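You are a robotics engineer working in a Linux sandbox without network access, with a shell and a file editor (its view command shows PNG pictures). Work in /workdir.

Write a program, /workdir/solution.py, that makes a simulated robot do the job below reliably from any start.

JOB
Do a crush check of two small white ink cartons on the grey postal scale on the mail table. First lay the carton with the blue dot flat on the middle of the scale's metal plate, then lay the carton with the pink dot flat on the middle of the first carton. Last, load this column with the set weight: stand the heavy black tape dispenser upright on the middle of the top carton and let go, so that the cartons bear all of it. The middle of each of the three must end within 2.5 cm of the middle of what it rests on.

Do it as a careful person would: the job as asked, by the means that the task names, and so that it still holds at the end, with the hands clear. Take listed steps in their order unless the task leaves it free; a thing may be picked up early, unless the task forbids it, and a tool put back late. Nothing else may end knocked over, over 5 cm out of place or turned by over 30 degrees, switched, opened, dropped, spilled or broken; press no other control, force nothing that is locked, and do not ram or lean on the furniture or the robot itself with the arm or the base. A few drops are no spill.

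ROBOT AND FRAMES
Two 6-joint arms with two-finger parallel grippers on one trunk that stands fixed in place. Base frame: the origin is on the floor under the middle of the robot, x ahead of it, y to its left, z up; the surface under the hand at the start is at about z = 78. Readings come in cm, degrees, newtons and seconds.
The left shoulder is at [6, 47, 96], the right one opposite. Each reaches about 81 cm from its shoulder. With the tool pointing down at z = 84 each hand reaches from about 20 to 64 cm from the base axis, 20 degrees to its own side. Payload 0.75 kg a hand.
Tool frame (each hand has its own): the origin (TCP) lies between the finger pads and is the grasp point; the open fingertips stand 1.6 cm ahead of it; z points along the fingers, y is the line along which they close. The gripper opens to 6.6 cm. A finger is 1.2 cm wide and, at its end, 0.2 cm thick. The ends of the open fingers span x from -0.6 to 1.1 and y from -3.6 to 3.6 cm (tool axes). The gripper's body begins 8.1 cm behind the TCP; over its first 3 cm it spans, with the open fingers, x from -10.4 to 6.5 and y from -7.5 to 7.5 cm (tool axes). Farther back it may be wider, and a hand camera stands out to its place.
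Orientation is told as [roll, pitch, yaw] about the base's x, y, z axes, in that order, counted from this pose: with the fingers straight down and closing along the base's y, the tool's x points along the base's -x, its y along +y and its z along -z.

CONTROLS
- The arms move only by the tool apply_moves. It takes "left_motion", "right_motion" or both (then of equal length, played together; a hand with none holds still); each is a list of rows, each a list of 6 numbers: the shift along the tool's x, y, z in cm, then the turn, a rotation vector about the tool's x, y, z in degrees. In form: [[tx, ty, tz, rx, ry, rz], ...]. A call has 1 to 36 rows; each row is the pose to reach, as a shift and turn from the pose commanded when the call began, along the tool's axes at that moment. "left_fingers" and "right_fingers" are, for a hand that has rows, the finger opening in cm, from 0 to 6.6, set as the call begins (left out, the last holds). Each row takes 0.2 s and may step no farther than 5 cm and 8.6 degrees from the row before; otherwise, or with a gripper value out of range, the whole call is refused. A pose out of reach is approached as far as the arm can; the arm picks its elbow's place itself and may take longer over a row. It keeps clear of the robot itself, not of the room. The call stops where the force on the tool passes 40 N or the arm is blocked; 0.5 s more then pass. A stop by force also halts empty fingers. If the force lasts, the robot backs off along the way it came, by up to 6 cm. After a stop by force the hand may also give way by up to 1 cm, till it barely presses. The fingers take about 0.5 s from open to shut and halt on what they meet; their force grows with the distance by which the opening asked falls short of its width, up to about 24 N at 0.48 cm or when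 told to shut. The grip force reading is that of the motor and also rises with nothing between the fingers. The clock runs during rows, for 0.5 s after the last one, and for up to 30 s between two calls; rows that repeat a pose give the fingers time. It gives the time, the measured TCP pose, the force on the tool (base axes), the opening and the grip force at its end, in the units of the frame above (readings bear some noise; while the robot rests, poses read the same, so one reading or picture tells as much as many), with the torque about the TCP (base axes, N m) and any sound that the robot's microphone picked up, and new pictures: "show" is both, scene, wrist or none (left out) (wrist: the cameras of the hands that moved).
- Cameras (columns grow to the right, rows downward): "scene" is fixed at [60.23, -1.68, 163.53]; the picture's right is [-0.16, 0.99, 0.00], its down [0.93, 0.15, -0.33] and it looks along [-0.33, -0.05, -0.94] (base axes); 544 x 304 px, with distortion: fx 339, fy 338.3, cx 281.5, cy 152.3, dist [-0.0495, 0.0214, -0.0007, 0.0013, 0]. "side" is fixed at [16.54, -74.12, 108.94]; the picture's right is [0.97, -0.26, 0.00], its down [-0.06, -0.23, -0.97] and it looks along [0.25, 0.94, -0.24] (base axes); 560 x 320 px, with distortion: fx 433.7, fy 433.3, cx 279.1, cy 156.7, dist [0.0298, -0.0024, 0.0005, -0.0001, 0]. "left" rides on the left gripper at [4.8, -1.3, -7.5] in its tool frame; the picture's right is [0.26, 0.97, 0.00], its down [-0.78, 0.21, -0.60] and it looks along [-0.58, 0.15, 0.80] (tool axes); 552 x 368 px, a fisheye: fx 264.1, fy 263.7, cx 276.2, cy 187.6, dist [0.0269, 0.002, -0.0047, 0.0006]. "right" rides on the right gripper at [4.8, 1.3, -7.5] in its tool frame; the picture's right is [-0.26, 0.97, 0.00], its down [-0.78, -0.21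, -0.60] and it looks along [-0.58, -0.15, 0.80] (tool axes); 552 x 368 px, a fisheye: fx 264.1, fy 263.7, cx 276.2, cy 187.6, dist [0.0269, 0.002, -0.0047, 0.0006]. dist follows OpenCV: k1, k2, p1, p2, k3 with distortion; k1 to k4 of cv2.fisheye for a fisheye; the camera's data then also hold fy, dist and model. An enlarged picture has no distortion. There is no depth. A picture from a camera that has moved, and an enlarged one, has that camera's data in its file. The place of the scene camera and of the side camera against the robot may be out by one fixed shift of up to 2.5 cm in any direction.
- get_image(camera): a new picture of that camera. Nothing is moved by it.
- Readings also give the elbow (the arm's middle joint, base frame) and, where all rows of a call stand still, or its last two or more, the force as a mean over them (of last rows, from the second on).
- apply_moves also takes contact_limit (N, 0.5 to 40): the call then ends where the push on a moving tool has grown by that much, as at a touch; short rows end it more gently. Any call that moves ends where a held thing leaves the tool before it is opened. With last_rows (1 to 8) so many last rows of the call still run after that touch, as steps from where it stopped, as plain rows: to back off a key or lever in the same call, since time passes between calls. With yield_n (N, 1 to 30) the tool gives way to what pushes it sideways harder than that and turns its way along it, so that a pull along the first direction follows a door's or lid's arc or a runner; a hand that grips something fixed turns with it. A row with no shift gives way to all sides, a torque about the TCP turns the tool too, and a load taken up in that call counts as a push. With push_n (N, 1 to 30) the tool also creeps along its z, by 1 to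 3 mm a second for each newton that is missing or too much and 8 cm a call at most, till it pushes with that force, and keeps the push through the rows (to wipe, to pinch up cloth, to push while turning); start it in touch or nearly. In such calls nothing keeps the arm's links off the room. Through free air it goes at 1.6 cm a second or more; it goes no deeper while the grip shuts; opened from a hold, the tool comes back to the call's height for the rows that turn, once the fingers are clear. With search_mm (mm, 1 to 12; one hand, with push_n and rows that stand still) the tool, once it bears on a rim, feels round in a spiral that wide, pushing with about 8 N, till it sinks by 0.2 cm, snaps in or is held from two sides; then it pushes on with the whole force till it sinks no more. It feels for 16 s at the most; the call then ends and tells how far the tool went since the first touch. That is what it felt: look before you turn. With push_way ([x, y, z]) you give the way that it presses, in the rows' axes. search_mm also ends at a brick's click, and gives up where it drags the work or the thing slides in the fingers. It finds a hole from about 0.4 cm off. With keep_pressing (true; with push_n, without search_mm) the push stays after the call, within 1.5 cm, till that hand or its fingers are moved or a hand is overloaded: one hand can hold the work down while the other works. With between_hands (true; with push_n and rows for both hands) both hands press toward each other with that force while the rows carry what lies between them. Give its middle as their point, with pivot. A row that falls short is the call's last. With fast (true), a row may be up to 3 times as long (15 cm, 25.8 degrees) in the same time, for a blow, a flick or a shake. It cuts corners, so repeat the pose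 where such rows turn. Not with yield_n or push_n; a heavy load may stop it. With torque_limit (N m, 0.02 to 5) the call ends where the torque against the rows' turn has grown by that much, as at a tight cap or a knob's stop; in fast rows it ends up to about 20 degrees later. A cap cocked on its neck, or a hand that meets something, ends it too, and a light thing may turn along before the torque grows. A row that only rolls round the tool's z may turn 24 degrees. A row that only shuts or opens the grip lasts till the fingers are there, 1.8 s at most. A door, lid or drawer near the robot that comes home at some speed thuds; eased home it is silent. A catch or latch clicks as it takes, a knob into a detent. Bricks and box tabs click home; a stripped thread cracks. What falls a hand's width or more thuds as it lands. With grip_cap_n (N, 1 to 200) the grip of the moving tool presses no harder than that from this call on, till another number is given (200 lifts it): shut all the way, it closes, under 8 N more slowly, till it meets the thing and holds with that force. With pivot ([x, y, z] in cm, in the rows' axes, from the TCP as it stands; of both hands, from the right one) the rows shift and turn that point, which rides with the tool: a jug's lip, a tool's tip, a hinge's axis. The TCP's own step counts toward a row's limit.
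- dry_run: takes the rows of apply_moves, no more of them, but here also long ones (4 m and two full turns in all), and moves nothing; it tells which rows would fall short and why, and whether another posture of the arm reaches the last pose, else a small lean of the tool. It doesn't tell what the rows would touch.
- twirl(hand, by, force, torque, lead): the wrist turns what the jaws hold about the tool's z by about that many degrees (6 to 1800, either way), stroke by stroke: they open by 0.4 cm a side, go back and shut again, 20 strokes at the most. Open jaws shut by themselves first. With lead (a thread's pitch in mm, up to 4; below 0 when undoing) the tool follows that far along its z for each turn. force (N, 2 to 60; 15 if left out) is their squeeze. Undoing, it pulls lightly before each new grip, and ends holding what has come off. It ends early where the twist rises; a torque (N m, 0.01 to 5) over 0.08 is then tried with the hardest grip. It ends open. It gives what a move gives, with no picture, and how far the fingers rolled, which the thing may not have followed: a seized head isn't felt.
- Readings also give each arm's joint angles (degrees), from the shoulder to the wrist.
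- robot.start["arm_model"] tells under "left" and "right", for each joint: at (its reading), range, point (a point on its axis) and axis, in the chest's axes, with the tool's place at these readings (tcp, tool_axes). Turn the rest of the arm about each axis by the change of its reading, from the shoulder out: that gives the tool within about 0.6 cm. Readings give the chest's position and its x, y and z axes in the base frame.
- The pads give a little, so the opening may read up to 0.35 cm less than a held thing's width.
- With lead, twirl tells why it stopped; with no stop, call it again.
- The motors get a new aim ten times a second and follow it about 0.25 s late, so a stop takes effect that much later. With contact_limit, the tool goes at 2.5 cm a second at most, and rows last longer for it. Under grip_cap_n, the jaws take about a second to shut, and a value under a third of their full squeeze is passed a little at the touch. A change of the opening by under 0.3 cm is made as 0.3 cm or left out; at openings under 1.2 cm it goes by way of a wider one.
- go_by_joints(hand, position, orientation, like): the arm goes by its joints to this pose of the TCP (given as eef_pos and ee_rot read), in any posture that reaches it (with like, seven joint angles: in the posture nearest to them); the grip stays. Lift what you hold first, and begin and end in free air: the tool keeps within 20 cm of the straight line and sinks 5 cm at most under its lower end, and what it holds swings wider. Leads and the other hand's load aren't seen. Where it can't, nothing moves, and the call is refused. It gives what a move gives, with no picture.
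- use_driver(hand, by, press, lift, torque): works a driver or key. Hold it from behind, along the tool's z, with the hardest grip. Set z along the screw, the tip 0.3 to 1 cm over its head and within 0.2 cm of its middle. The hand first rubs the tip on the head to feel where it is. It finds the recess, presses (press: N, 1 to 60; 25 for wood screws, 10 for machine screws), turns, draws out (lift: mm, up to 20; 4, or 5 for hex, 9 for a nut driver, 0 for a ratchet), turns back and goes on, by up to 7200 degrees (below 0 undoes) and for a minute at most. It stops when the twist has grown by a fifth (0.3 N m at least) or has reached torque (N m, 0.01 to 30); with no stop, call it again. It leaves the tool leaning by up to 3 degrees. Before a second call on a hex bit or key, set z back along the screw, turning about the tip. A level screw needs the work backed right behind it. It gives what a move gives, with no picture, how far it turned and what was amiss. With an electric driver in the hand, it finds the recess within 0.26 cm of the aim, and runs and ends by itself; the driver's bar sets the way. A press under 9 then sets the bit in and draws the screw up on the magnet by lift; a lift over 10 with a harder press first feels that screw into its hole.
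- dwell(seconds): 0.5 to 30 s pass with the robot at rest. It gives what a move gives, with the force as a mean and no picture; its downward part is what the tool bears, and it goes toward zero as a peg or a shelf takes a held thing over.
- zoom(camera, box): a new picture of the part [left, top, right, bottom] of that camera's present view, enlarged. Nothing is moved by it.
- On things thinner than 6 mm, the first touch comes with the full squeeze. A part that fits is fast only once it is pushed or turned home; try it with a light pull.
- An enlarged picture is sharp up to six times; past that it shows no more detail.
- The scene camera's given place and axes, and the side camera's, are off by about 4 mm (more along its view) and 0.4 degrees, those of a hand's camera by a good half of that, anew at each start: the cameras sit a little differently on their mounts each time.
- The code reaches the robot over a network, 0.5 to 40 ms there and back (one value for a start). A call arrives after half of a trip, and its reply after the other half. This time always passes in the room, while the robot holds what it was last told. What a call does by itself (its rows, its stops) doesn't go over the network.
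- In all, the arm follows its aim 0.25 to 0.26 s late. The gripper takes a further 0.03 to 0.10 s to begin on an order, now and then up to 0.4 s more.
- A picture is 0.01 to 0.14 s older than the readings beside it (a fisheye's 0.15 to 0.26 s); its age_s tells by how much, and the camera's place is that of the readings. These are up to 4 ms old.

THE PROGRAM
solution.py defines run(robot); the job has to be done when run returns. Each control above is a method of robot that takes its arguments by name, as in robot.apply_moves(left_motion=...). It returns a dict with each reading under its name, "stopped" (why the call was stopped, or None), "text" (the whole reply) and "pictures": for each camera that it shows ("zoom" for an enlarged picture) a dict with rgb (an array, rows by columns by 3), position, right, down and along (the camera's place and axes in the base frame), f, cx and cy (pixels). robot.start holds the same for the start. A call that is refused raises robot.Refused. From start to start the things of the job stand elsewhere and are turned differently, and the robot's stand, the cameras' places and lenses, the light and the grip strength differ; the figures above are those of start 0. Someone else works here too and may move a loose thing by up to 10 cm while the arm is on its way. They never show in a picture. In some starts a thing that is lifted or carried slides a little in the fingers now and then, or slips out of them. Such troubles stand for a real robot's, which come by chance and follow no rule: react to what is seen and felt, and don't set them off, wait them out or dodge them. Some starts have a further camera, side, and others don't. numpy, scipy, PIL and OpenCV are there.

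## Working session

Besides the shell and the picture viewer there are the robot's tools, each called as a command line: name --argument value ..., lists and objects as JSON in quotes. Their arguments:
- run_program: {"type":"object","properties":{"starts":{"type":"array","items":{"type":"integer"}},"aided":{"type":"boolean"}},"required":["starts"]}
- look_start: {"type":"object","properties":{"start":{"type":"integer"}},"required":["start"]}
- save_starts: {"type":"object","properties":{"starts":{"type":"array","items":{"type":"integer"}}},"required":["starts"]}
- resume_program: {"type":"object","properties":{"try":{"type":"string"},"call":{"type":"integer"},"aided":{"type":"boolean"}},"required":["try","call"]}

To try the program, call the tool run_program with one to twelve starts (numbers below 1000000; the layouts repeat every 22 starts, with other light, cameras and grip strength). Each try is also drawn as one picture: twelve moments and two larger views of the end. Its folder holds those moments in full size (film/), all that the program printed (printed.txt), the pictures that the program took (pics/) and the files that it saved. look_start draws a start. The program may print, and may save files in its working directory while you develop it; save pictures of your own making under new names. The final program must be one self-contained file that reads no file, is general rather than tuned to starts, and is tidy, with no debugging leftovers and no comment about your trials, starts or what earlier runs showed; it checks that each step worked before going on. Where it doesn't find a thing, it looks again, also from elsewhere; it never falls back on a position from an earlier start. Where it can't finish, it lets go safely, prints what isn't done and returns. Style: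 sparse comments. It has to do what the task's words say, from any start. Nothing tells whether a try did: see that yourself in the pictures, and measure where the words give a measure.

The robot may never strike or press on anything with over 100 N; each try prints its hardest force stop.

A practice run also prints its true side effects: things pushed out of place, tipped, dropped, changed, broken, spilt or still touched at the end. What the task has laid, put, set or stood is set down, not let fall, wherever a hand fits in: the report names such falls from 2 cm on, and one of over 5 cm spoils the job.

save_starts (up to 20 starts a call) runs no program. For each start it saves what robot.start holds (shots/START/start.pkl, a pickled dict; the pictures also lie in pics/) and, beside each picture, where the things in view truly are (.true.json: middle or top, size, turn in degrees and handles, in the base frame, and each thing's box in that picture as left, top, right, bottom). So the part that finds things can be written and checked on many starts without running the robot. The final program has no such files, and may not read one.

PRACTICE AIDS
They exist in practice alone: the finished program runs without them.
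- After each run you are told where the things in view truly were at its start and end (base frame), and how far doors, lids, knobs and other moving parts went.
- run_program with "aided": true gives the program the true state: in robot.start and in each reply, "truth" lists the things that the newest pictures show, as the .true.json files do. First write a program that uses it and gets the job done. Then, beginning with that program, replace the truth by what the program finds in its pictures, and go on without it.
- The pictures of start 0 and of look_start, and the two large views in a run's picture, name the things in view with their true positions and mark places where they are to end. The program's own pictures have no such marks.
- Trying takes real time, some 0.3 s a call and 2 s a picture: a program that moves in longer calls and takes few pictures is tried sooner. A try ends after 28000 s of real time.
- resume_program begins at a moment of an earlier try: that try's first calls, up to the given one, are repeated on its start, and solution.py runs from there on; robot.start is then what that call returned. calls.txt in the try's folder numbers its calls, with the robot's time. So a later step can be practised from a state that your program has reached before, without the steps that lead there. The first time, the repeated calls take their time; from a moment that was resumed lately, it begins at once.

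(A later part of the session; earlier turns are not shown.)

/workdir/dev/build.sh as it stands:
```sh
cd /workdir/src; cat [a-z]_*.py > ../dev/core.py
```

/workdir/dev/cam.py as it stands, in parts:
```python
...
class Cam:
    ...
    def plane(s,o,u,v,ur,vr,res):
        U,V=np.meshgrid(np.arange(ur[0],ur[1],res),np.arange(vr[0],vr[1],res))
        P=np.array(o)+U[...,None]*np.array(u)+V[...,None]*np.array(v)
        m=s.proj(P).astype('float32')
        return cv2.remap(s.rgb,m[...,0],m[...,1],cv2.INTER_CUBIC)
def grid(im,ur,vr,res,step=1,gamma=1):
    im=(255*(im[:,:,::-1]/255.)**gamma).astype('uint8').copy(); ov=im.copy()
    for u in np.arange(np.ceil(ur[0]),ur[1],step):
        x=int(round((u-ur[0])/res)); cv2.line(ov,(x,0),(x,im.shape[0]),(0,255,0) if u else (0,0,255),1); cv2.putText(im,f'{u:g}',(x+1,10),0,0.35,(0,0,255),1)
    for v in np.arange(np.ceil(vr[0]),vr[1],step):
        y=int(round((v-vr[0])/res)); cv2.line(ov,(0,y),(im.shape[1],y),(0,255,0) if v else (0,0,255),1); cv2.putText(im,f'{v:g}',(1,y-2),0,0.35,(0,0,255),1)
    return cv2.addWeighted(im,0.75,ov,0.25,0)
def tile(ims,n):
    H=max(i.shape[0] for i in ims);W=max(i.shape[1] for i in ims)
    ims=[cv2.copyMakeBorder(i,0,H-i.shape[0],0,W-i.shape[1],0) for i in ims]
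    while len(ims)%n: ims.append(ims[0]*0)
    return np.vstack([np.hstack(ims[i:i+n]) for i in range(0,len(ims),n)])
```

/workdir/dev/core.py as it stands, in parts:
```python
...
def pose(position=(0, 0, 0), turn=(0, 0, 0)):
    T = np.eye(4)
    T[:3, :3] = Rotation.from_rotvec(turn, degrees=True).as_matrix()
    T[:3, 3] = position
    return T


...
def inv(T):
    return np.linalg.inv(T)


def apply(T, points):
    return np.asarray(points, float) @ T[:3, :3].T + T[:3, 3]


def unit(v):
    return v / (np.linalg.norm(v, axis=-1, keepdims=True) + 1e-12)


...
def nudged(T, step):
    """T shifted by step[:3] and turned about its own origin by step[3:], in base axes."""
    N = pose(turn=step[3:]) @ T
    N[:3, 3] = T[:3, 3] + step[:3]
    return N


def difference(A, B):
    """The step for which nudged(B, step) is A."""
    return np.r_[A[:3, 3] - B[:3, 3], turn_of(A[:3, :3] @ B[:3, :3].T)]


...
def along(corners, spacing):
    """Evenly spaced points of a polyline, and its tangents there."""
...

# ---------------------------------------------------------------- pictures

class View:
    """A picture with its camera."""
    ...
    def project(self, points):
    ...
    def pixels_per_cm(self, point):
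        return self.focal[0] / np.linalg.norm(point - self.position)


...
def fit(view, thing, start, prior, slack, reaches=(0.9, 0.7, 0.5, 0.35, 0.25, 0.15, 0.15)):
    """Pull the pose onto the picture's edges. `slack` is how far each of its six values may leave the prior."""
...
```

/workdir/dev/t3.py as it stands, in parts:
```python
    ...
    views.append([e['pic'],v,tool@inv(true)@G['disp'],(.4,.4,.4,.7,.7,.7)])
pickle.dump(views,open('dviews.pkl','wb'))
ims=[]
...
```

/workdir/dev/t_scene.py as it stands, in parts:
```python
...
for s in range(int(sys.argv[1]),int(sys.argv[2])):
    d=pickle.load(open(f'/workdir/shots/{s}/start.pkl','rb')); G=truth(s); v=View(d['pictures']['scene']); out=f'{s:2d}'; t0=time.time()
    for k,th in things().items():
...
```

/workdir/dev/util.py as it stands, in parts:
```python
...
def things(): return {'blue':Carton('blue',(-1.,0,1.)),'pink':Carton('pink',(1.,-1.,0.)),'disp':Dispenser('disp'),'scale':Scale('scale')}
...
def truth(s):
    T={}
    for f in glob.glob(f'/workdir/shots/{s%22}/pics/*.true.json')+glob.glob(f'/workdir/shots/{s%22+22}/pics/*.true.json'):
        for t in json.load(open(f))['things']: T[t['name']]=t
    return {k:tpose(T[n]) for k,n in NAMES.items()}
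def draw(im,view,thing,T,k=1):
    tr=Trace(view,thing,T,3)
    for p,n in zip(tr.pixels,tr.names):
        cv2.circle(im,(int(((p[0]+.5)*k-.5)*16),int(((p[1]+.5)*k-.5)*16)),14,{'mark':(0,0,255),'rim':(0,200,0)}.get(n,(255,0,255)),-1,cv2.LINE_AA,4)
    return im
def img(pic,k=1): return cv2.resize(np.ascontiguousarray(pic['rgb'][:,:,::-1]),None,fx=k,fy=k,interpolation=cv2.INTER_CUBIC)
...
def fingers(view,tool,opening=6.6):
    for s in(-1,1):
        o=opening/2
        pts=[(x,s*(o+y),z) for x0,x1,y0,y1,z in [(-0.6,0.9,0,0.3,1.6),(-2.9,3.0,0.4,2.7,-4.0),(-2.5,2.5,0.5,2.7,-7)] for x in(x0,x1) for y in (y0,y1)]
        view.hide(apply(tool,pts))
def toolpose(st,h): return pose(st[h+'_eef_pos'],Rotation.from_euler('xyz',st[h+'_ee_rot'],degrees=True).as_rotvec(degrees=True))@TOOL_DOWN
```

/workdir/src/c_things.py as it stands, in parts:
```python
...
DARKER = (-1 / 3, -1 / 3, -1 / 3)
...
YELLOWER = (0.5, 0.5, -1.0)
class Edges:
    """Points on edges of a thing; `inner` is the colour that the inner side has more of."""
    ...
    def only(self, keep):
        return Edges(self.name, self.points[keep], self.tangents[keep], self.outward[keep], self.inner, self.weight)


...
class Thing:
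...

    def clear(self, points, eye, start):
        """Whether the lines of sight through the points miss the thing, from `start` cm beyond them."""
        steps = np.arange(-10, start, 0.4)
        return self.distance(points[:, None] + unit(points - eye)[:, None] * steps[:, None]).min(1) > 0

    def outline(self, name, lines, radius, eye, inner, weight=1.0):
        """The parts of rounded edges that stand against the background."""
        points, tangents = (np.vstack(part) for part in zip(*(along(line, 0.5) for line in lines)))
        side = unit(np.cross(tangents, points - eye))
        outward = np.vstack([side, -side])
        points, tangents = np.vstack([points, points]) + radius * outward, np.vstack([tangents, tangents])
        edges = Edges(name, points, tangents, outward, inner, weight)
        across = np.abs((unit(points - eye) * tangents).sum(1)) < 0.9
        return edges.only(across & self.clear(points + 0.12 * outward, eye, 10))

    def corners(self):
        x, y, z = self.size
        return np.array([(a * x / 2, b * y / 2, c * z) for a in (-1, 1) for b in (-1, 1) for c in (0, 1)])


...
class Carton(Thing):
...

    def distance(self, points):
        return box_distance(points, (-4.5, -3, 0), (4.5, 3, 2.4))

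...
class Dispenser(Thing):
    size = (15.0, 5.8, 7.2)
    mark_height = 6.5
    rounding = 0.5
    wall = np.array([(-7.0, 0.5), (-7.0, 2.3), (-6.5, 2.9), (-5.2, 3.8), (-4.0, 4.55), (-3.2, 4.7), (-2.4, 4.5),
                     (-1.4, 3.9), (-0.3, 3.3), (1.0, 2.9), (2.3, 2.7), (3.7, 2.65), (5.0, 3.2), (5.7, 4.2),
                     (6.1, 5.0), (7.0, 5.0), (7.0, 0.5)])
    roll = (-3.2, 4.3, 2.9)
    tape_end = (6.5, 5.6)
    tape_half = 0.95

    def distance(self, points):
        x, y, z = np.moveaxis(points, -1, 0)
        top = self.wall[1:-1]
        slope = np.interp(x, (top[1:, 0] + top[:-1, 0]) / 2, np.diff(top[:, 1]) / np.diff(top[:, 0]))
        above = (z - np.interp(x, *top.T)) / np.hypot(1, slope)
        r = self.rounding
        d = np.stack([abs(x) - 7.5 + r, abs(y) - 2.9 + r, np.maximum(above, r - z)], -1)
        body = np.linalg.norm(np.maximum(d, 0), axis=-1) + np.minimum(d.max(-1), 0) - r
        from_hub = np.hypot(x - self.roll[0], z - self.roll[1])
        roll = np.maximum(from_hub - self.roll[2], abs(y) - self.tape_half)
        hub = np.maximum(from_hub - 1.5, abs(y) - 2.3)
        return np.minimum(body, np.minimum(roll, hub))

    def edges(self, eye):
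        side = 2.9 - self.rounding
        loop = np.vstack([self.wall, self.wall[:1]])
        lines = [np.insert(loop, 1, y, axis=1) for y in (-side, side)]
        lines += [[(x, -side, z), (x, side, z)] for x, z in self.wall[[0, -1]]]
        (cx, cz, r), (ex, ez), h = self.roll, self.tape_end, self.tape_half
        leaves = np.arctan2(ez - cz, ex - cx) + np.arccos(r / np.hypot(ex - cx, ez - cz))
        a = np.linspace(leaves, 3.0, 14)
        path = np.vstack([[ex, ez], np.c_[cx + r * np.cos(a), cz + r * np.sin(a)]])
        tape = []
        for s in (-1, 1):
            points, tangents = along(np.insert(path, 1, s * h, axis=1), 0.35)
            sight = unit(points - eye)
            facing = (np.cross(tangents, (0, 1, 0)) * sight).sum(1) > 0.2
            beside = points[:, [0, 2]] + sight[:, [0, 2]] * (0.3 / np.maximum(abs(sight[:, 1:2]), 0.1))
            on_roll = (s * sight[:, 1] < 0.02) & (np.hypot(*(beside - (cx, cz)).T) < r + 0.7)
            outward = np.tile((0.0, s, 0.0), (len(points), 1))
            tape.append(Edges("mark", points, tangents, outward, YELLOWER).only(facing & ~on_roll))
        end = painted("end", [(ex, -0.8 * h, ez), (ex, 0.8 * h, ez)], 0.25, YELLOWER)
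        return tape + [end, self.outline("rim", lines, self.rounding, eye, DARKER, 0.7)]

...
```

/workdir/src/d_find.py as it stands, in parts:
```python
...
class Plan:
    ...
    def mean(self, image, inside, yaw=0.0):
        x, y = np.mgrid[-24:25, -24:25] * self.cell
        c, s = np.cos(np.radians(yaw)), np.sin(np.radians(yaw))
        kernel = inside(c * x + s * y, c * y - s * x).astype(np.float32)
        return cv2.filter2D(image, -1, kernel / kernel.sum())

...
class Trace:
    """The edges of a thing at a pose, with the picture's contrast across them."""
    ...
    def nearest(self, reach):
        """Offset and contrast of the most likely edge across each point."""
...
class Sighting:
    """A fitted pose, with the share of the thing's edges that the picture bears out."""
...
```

View /workdir/dev/m1.png

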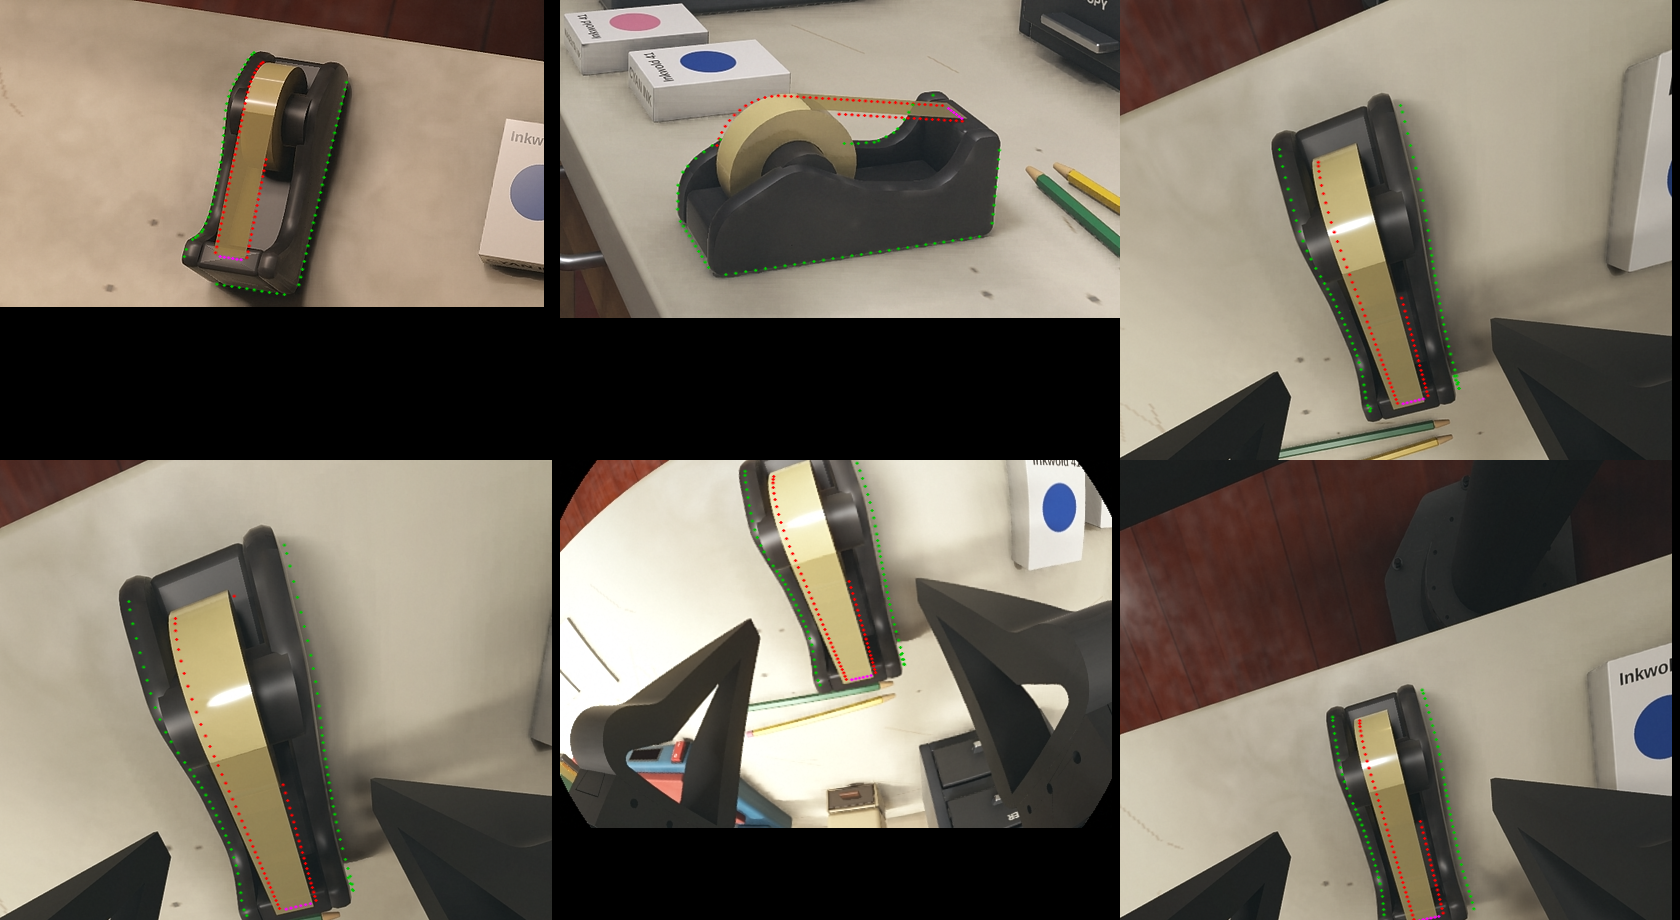

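```bash
cd /workdir/src; python3 - <<'E'
s=open('c_things.py').read()
a=s.index('    def outline(self'); b=s.index('    def corners(self')
s=s[:a]+'''    def outline(self, name, lines, radius, eye, inner, weight=1.0, knobs=()):
        """The parts of rounded edges and corners (knobs) that stand against the background."""
        points, tangents = (np.vstack(part) for part in zip(*(along(line, 0.5) for line in lines)))
        across = np.abs((unit(points - eye) * tangents).sum(1)) < 0.85
        points, side = points[across], unit(np.cross(tangents, points - eye))[across]
        points, outward = np.vstack([points, points]), np.vstack([side, -side])
        for knob in knobs:
            a = np.arange(12)[:, None] * np.pi / 6
            u = unit(np.cross(knob - eye, (0.3, 0.9, 0.1)))
            outward = np.vstack([outward, u * np.cos(a) + np.cross(unit(knob - eye), u) * np.sin(a)])
            points = np.vstack([points, np.tile(knob, (12, 1))])
        points = points + radius * outward
        edges = Edges(name, points, np.cross(outward, unit(points - eye)), outward, inner, weight)
        return edges.only(self.clear(points + 0.08 * outward, eye))

'''+s[b:]
s=s.replace('''    def clear(self, points, eye, start):
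        """Whether the lines of sight through the points miss the thing, from `start` cm beyond them."""
        steps = np.arange(-10, start, 0.4)''','''    def clear(self, points, eye):
        """Whether the lines of sight through the points miss the thing."""
        steps = np.sinh(np.linspace(-3, 3, 31))''')
s=s.replace('''        lines += [[(x, -side, z), (x, side, z)] for x, z in self.wall[[0, -1]]]''','''        lines += [[(x, -side, z), (x, side, z)] for x, z in self.wall[[0, -1]]]
        knobs = [np.array([x, y, z]) for x, z in self.wall[[0, 1, 2, -3, -2, -1]] for y in (-side, side)]''')
s=s.replace('''        return tape + [end, self.outline("rim", lines, self.rounding, eye, DARKER, 0.7)]''','''        away = np.array([cx - eye[0], cz - eye[2]])
        back = np.arctan2(-away[1], -away[0]) + np.arccos(min(1.0, r / np.linalg.norm(away)))
        out = np.tile((np.cos(back), 0.0, np.sin(back)), (6, 1))
        limb = np.c_[np.full(6, cx), np.linspace(-0.8 * h, 0.8 * h, 6), np.full(6, cz)] + r * out
        limb = Edges("end", limb, np.tile((0.0, 1.0, 0.0), (6, 1)), out, YELLOWER).only(out[:, 0] < -0.3)
        return tape + [end, limb, self.outline("rim", lines, self.rounding, eye, DARKER, 0.7, knobs)]''')
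s=s.replace("2.9 - self.rounding","self.half - self.rounding").replace("abs(y) - 2.9 + r","abs(y) - self.half + r").replace("    rounding = 0.5\n","    half, rounding = 2.9, 0.5\n").replace("abs(x) - 7.5 + r","abs(x) - self.wall[-1, 0]").replace("np.maximum(above, r - z)","np.maximum(above, self.wall[0, 1] - z)")
open('c_things.py','w').write(s)
E
sh ../dev/build.sh; cd ../dev; cat > t4.py <<'E'
from util import *
from scipy.spatial import cKDTree
views=pickle.load(open('dviews.pkl','rb')); D=Dispenser('d')
W0=D.wall.copy()
def setp(p):
    w=W0.copy(); w[2:14,1]+=p[:12]; w[1,1]+=p[12]; w[14:16,1]+=p[13]; w[[0,-1],1]+=p[14]; w[[0,1],0]-=p[15]; w[[-2,-1],0]+=p[15]; w[14,0]+=p[16]; w[13,0]+=p[16]
    D.wall=w; D.rounding=.5+p[17]; D.half=2.9+p[18]; D.roll=(-3.2+p[19],4.3+p[20],2.9+p[21]); D.tape_end=(6.5+p[22],5.6+p[23]); D.tape_half=.95+p[24]
def model(v,T):
    gs=D.edges(apply(inv(T),v.position)); P=np.vstack([g.points for g in gs]); Tn=np.vstack([g.tangents for g in gs]); O=np.vstack([g.outward for g in gs]); nm=np.concatenate([[{'mark':0,'end':1e4,'rim':2e4}[g.name]]*len(g.points) for g in gs])
    px=v.project(apply(T,P)); a=unit(v.project(apply(T,P+.05*Tn))-px); n=a[:,::-1]*(1,-1); n*=np.sign((n*(v.project(apply(T,P+.05*O))-px)).sum(1))[:,None]
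    return px,n,nm
def res(v,T,m,nm0,n0):
    px,n,nm=model(v,T); d,j=cKDTree(np.c_[px,nm,n*15]).query(np.c_[m,nm0,n0*15]); return ((m-px[j])*n[j]).sum(1),d
p=np.zeros(25); Ts=[fit(v,D,T,T,sl).pose for _,v,T,sl in views]
for it,reach in enumerate([.4,.3,.3,.25,.2,.15,.15,.12]):
    N=25+6*len(views); H=np.zeros((N,N)); g=np.zeros(N); tot=[]
    for k,(pic,v,T0,sl) in enumerate(views):
        setp(p); T=Ts[k]; rp=max(2,reach*v.pixels_per_cm(T[:3,3])); tr=Trace(v,D,T,rp); off,c=tr.nearest(rp); m=tr.pixels+tr.normals*off[:,None]; nm0=np.array([{'mark':0,'end':1e4,'rim':2e4}[n] for n in tr.names])
        r0,d0=res(v,T,m,nm0,tr.normals); J=np.zeros((len(m),N))
        for a in range(25):
            q=p.copy(); q[a]+=.02; setp(q); J[:,a]=(res(v,T,m,nm0,tr.normals)[0]-r0)/.02
        setp(p)
        for a in range(6): J[:,25+6*k+a]=(res(v,nudged(T,np.eye(6)[a]*.02),m,nm0,tr.normals)[0]-r0)/.02
        ok=np.abs(J).max(1)<2.5*v.focal[0]/np.linalg.norm(apply(T,tr.points)-v.position,axis=1)
        w=ok*np.clip(c/.05,0,1)/(1+(r0/(.4*rp))**2)**2
        H+=(J.T*w)@J; g-=(J.T*w)@r0; i=np.arange(25+6*k,31+6*k); h=4/np.square(sl); H[i,i]+=h; g[i]+=h*difference(T0,T); tot.append(np.median(abs(r0)))
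    H[np.arange(25),np.arange(25)]+=60; g[:25]-=20*p
    # overall size is known: 15 x 5.8 x 7.2, standing on z=0
    for row,val in [({15:1,17:1},0),({18:1},0),({20:1,21:1},0),({14:1,17:-1},0)]:
        a=np.zeros(N)
        for i,x in row.items(): a[i]=x
        H+=3e3*np.outer(a,a); g-=3e3*a*(a[:25]@p)
    st=np.linalg.solve(H,g); p+=st[:25]; Ts=[nudged(T,st[25+6*k:31+6*k]) for k,T in enumerate(Ts)]
    if it in(0,7): print(np.array(tot))
setp(p); print(D.wall.round(2).tolist(),D.rounding,D.half,np.array(D.roll),np.array(D.tape_end),D.tape_half)
for (pic,v,T0,sl),T in zip(views,Ts): s=Sighting(v,D,T); print(difference(T,T0),round(s.mark,2),round(s.rim,2))
cv2.imwrite('m1.png',tile([draw(img(views[i][0]),views[i][1],D,Ts[i])[:500] for i in (0,1,4,6,8,9)],3))
E
time python3 t4.py
```

```text
[0.79 1.04 0.23 0.77 0.88 0.39 0.79 0.42 0.53 0.5  0.83]
[0.62 0.53 0.24 0.19 0.2  0.15 0.33 0.19 0.28 0.44 0.32]
[[-6.99, 0.47], [-6.99, 2.26], [-6.5, 3.07], [-5.2, 3.86], [-4.0, 4.56], [-3.2, 4.71], [-2.4, 4.41], [-1.4, 3.96], [-0.3, 3.43], [1.0, 3.08], [2.3, 2.95], [3.7, 2.8], [5.0, 3.3], [5.75, 4.3], [6.15, 5.25], [6.99, 5.25], [6.99, 0.47]] 0.49945683801959484 2.874069396452535 [-2.75  3.89  3.34] [6.61 5.81] 0.996250970985934
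[-0.11 -0.04 -0.03  0.1  -0.07 -0.13] 1.0 0.52
[-0.03 -0.1   0.02 -0.02  0.21 -0.07] 1.0 0.67
[ 0.06 -0.48  0.01 -0.45 -0.14 -0.38] 0.91 0.97
[-0.05 -0.35  0.08 -0.58 -0.15 -0.14] 0.93 0.95
[-0.12 -0.26  0.11 -0.68 -0.18  0.03] 1.0 0.93
[-0.14 -0.27  0.06 -0.53 -0.05  0.06] 0.98 0.99
[-0.2   0.    0.32 -0.71  0.1   0.27] 1.0 0.99
[-0.06 -0.47 -0.13 -0.59  0.04 -0.38] 0.93 0.98
[-0.16  0.12  0.04 -0.22  0.13 -0.34] 0.98 0.76
[-0.24 -0.28  0.46 -0.06 -0.09 -0.14] 0.57 0.75
[ 0.03 -0.36  0.13 -0.44  0.04  0.01] 1.0 0.88
real	0m15.633s
user	0m22.770s
sys	0m1.320s
```

View /workdir/dev/m1.png

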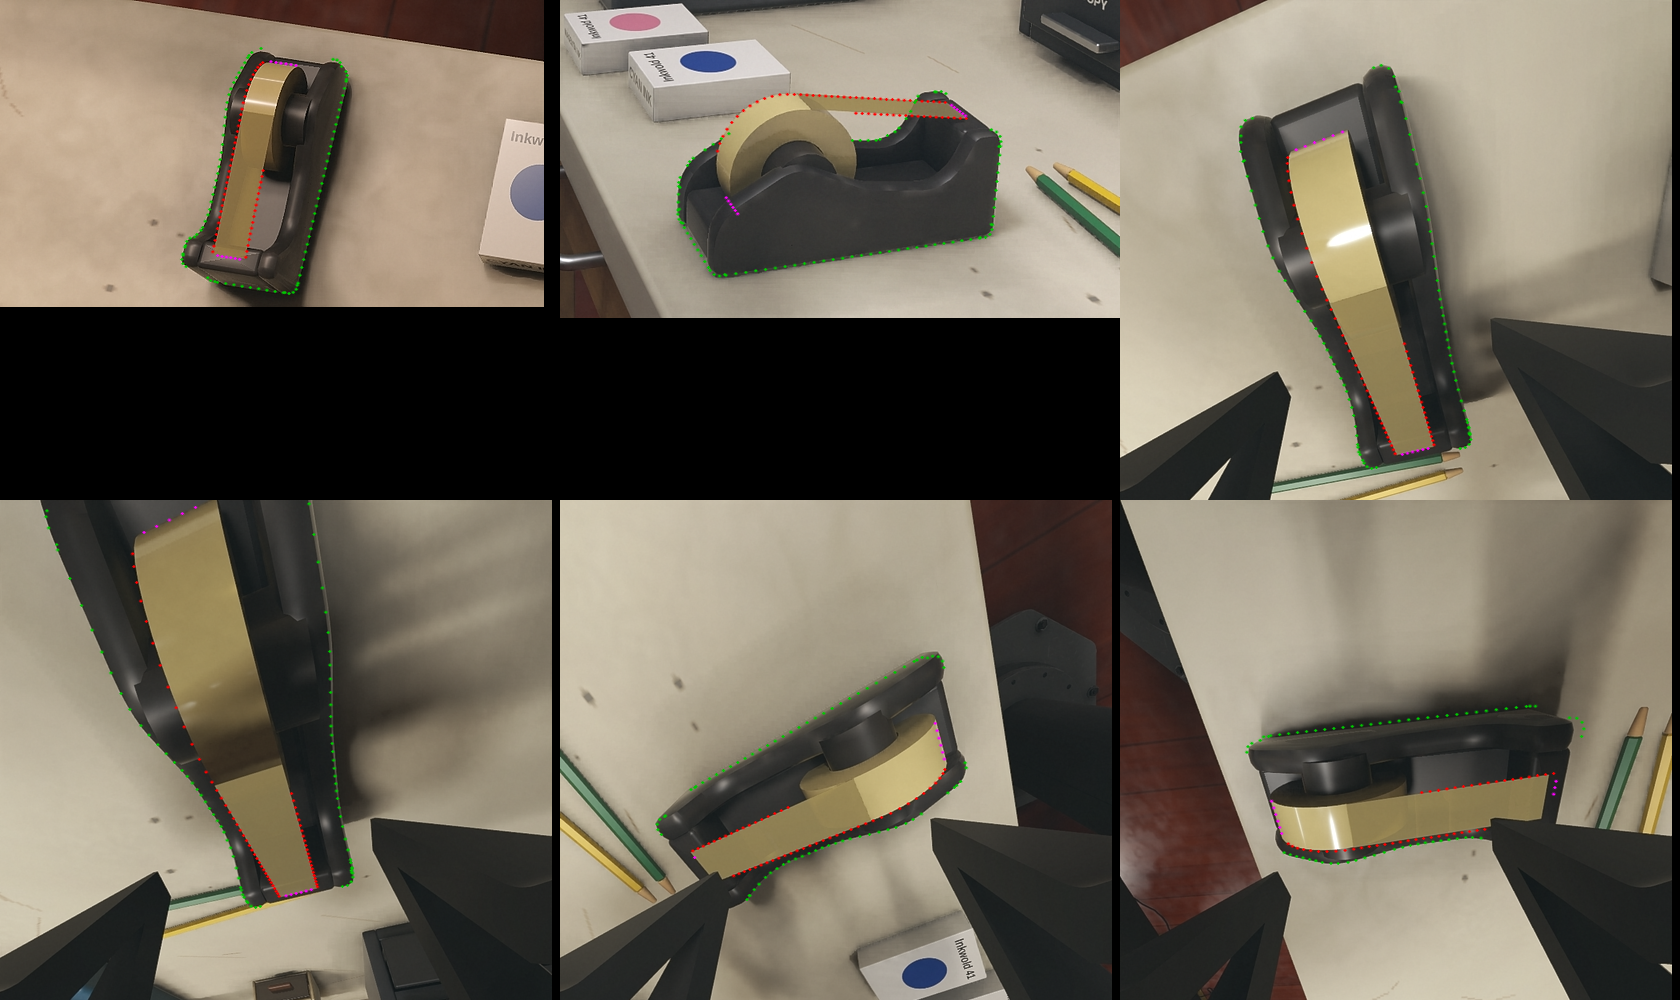

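```bash
cd /workdir/src; python3 - <<'E'
s=open('c_things.py').read()
a=s.index('    wall = np.array('); b=s.index('    def distance(self, points):\n        x, y, z')
s=s[:a]+'''    wall = np.array([(-7.0, 0.5), (-7.0, 2.26), (-6.5, 3.07), (-5.2, 3.86), (-4.0, 4.56), (-3.2, 4.71),
                     (-2.4, 4.41), (-1.4, 3.96), (-0.3, 3.43), (1.0, 3.08), (2.3, 2.92), (3.7, 2.82),
                     (5.0, 3.3), (5.75, 4.3), (6.15, 5.25), (7.0, 5.25), (7.0, 0.5)])
    roll = (-2.75, 3.89, 3.33)
    tape_end = (6.6, 5.8)
    tape_half = 0.99

'''+s[b:]
s=s.replace("half, rounding = 2.9, 0.5","half, rounding = 2.88, 0.5")
open('c_things.py','w').write(s)
E
sh ../dev/build.sh; cd ../dev; cat > t5.py <<'E'
from util import *
from cam import Cam,grid
G=truth(0); th=things(); S=th['scale']
L=pickle.load(open('/workdir/runs/005_start0/log.pkl','rb')); ims=[]
for i in (34,35):
    e=L[i]; v=View(e['pic']); tool=toolpose(e['state'],e['cam']); fingers(v,tool)
    T0=tool@inv(nudged(tool,np.array([0,-.1,.3,-.6,-.4,-2.4])))@G['scale']
    r=fit(v,S,T0,T0,(1,1,1,1,1,1)); print(difference(r.pose,T0),r.mark,r.rim)
    im=draw(img(e['pic']),v,S,r.pose); cs,_=cv2.findContours(v.open,cv2.RETR_LIST,cv2.CHAIN_APPROX_NONE); cv2.drawContours(im,cs,-1,(255,128,0),1); ims.append(im[:450])
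for i,h in ((5,'right'),(35,'left')):
    e=L[i]; tool=toolpose(e['state'],e['cam']); c=Cam(e['pic'])
    for s in (-1,1):
        ims.append(grid(c.plane(apply(tool,(0,s*3.3,0)),tool[:3,0],tool[:3,2],(-3,3),(-3,2.6),0.02),(-3,3),(-3,2.6),0.02,1,.6))
cv2.imwrite('m1.png',np.vstack([tile(ims[:2],2),tile(ims[2:],4)[:,:1104]]) if 0 else tile([tile(ims[:2],2),tile(ims[2:],4)],1))
E
python3 t5.py
```

```text
[ 0.01  0.03 -0.   -0.01  0.04  0.05] 0.9772727272727273 0.9545454545454546
[ 0.05  0.07  0.04  0.01  0.21 -0.04] 0.6363636363636364 0.8595434203932562
```

View /workdir/dev/m1.png

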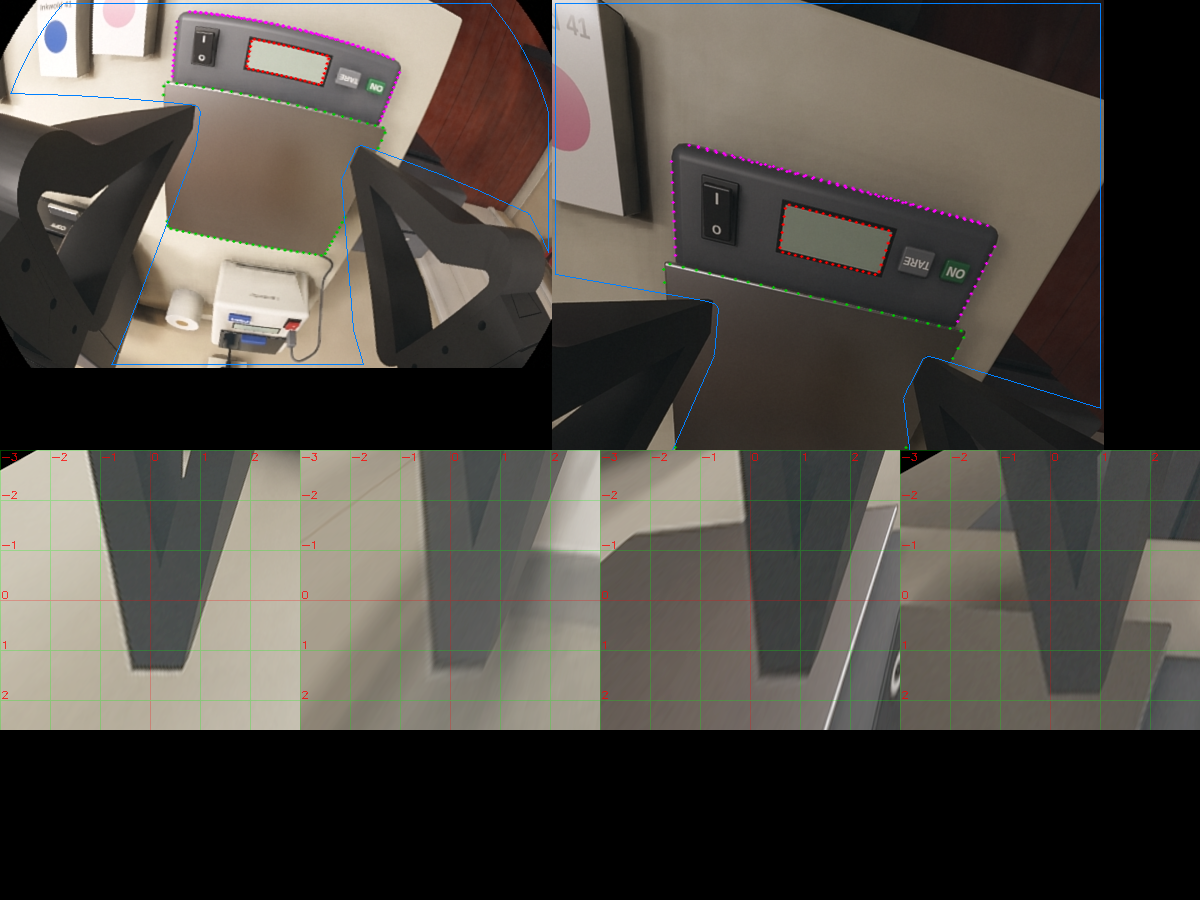

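```bash
cd /workdir/dev; cat > t6.py <<'E'
from util import *
class Tips:
    def __init__(s,p): s.p=p
    def edges(s,eye):
        p=s.p; out=[]; z0=p[0]; up=3.0
        for sg in(-1,1):
            q=p[1:5] if sg*eye[1]>0 else p[5:9]
            pts=np.array([(q[0]-up*q[1],3.3+.085*up,z0-up),(q[0],3.3,z0),(q[2],3.3,z0),(q[2]+.03,3.5,z0),(q[2]+.03+up*q[3],3.5+.43*up,z0-up)])*(1,sg,1)
            for (a,b),o,nm in [((0,1),(-1,-sg,0),'rim'),((1,2),(0,0,1),'mark'),((3,4),(1,sg,0),'rim')]:
                P,Tn=along(pts[[a,b]],.12 if nm=='mark' else .2); out.append(Edges(nm,P,Tn,np.tile(np.array(o,float),(len(P),1)),DARKER))
        return out
data=[]
for s in range(40):
    d=pickle.load(open(f'/workdir/shots/{s}/start.pkl','rb'))
    for h in('left','right'): data.append((View(d['pictures'][h]),toolpose(d,h),d['pictures'][h],h))
p=np.array([1.5,-.3,.33,.7,.33,-.3,.33,.7,.33]); E=[np.zeros(3) for _ in data]
for it,reach in enumerate([14,12,9,7,5,4,3,3,2.5,2.5]):
    H=np.eye(9)*10; g=np.zeros(9); keep=[]
    for k,(v,tool,_,h) in enumerate(data):
        T=tool@pose(E[k]); tr=Trace(v,Tips(p),T,reach); off,c=tr.nearest(reach)
        def px(p,T): return Trace(v,Tips(p),T,1).pixels
        Jp=np.stack([((px(p+1e-3*e,T)-tr.pixels)*tr.normals).sum(1)/1e-3 if len(px(p+1e-3*e,T))==len(off) else off*0 for e in np.eye(9)],1)
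        Je=np.stack([((v.project(apply(T@pose(1e-3*e),tr.points))-tr.pixels)*tr.normals).sum(1)/1e-3 for e in np.eye(3)],1)
        w=np.clip(c/.1,0,1)/(1+(off/(.5*reach))**2)**2
        A=(Je.T*w)@Je+np.eye(3)*25; B=(Je.T*w)@Jp; b=(Je.T*w)@off-25*E[k]
        H+=(Jp.T*w)@Jp-B.T@np.linalg.solve(A,B); g+=(Jp.T*w)@off-B.T@np.linalg.solve(A,b); keep.append((A,B,b,np.median(abs(off))))
    st=np.linalg.solve(H,g); p+=st
    for k,(A,B,b,_) in enumerate(keep): E[k]=E[k]+np.linalg.solve(A,b-B@st)
print(p.round(3).tolist(),np.median([k[3] for k in keep]),np.max([k[3] for k in keep]))
E=np.array(E); print('left',E[0::2].mean(0),E[0::2].std(0),'right',E[1::2].mean(0),E[1::2].std(0),abs(E).max(0))
print(np.array([Sighting(v,Tips(p),tool@pose(e)).quality for (v,tool,_,h),e in zip(data,E)]))
cv2.imwrite('m1.png',tile([draw(img(data[k][2],2),data[k][0],Tips(p),data[k][1]@pose(E[k]),2)[170:480,280:860] for k in (0,1,6,7)],2))
E
python3 t6.py
```

```text
[1.555, -0.132, 0.324, 0.824, 0.2, -0.131, 0.339, 0.812, 0.202] 0.1483834919636824 0.5321316567928147
left [ 0.   -0.05  0.08] [0.18 0.14 0.21] right [-0.   -0.01 -0.08] [0.22 0.15 0.23] [0.52 0.43 0.79]
[0.88 1.   0.98 1.   0.98 1.   0.9  0.98 1.   1.   0.74 1.   0.94 1.   0.88 1.   0.84 0.97 0.89 0.95 0.91 1.   0.98 1.   0.97 0.82 0.91 0.91 0.94 1.   1.   1.   1.   1.   0.92 0.95 0.97 1.   0.56
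 0.97 0.45 1.   0.44 1.   0.86 1.   0.87 1.   0.95 1.   1.   0.79 0.98 1.   0.94 1.   0.95 0.94 0.41 1.   0.95 1.   0.78 1.   0.98 1.   1.   1.   0.97 1.   0.92 0.94 0.95 1.   0.88 1.   0.95 1.
 0.98 0.53]
```

View /workdir/dev/m1.png

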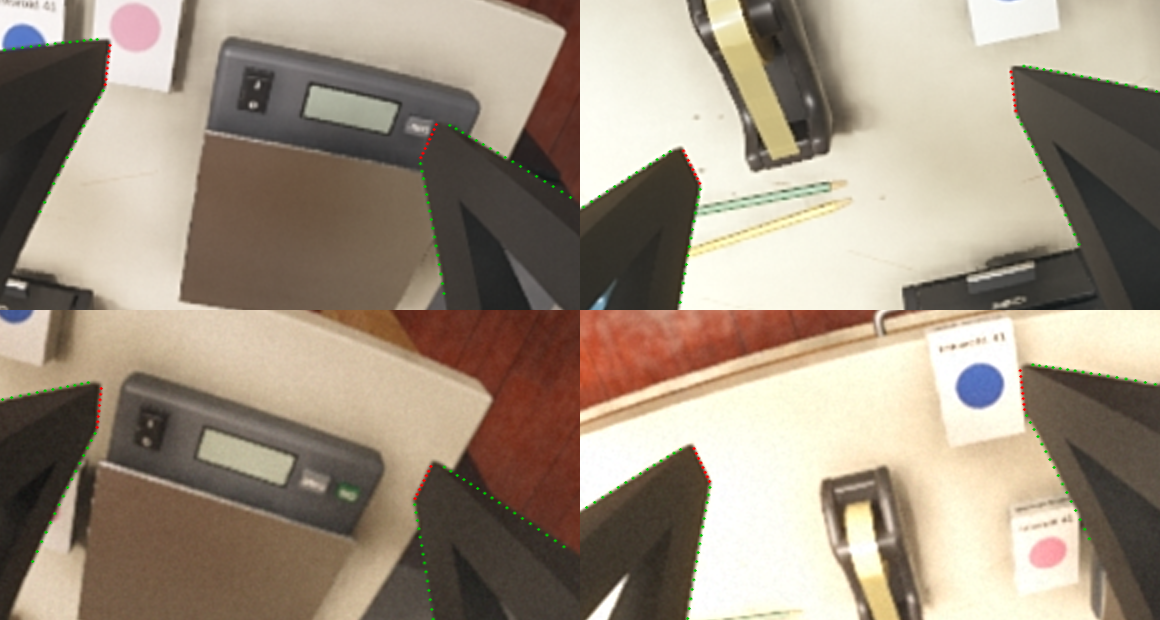

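```bash
cd /workdir/dev; python3 - <<'E'
from util import *
from cam import Cam,grid
Lh,Rh,M,T=pickle.load(open('/workdir/runs/005_start0/hist.pkl','rb'))
for i in (4,5): print([l for l in Lh[i]['r']['text'].split('\n') if not l.startswith(('left_','right_','chest'))], [k for k in Lh[i]['r'] if not k.startswith(('left_','right_'))])
ims=[]
for s,z in ((7,83.3),(14,83.3)):
    d=pickle.load(open(f'/workdir/shots/{s}/start.pkl','rb')); c=Cam(d['pictures']['scene'])
    ims.append(grid(c.plane([0,0,z],[0,1,0],[1,0,0],(-30,30),(0,45),0.12),(-30,30),(0,45),0.12,5,.5))
d=pickle.load(open(f'/workdir/shots/4/start.pkl','rb')); c=Cam(d['pictures']['side'])
ims.append(grid(c.plane([0,-47,78],[1,0,0],[0,0,-1],(-10,50),(-25,20),0.12),(-10,50),(-25,20),0.12,5,.5))
cv2.imwrite('m1.png',tile(ims,3))
E
```

```text
['time: 140.4', "left joints allow a turn about the tool's z of: [220.0, -120.0]"] ['stopped', 'text', 'time', "left joints allow a turn about the tool's z of", 'chest position', 'chest axes', 'truth']
['time: 142.1', 'left hand out of reach, approached as far as the arm can: row 6 (row 6: the arm is stretched; short by 0.5 cm and 2.0 degrees)', "left joints allow a turn about the tool's z of: [210.0, -130.0]"] ['stopped', 'text', 'time', 'left hand out of reach, approached as far as the arm can', "left joints allow a turn about the tool's z of", 'chest position', 'chest axes', 'truth']
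```

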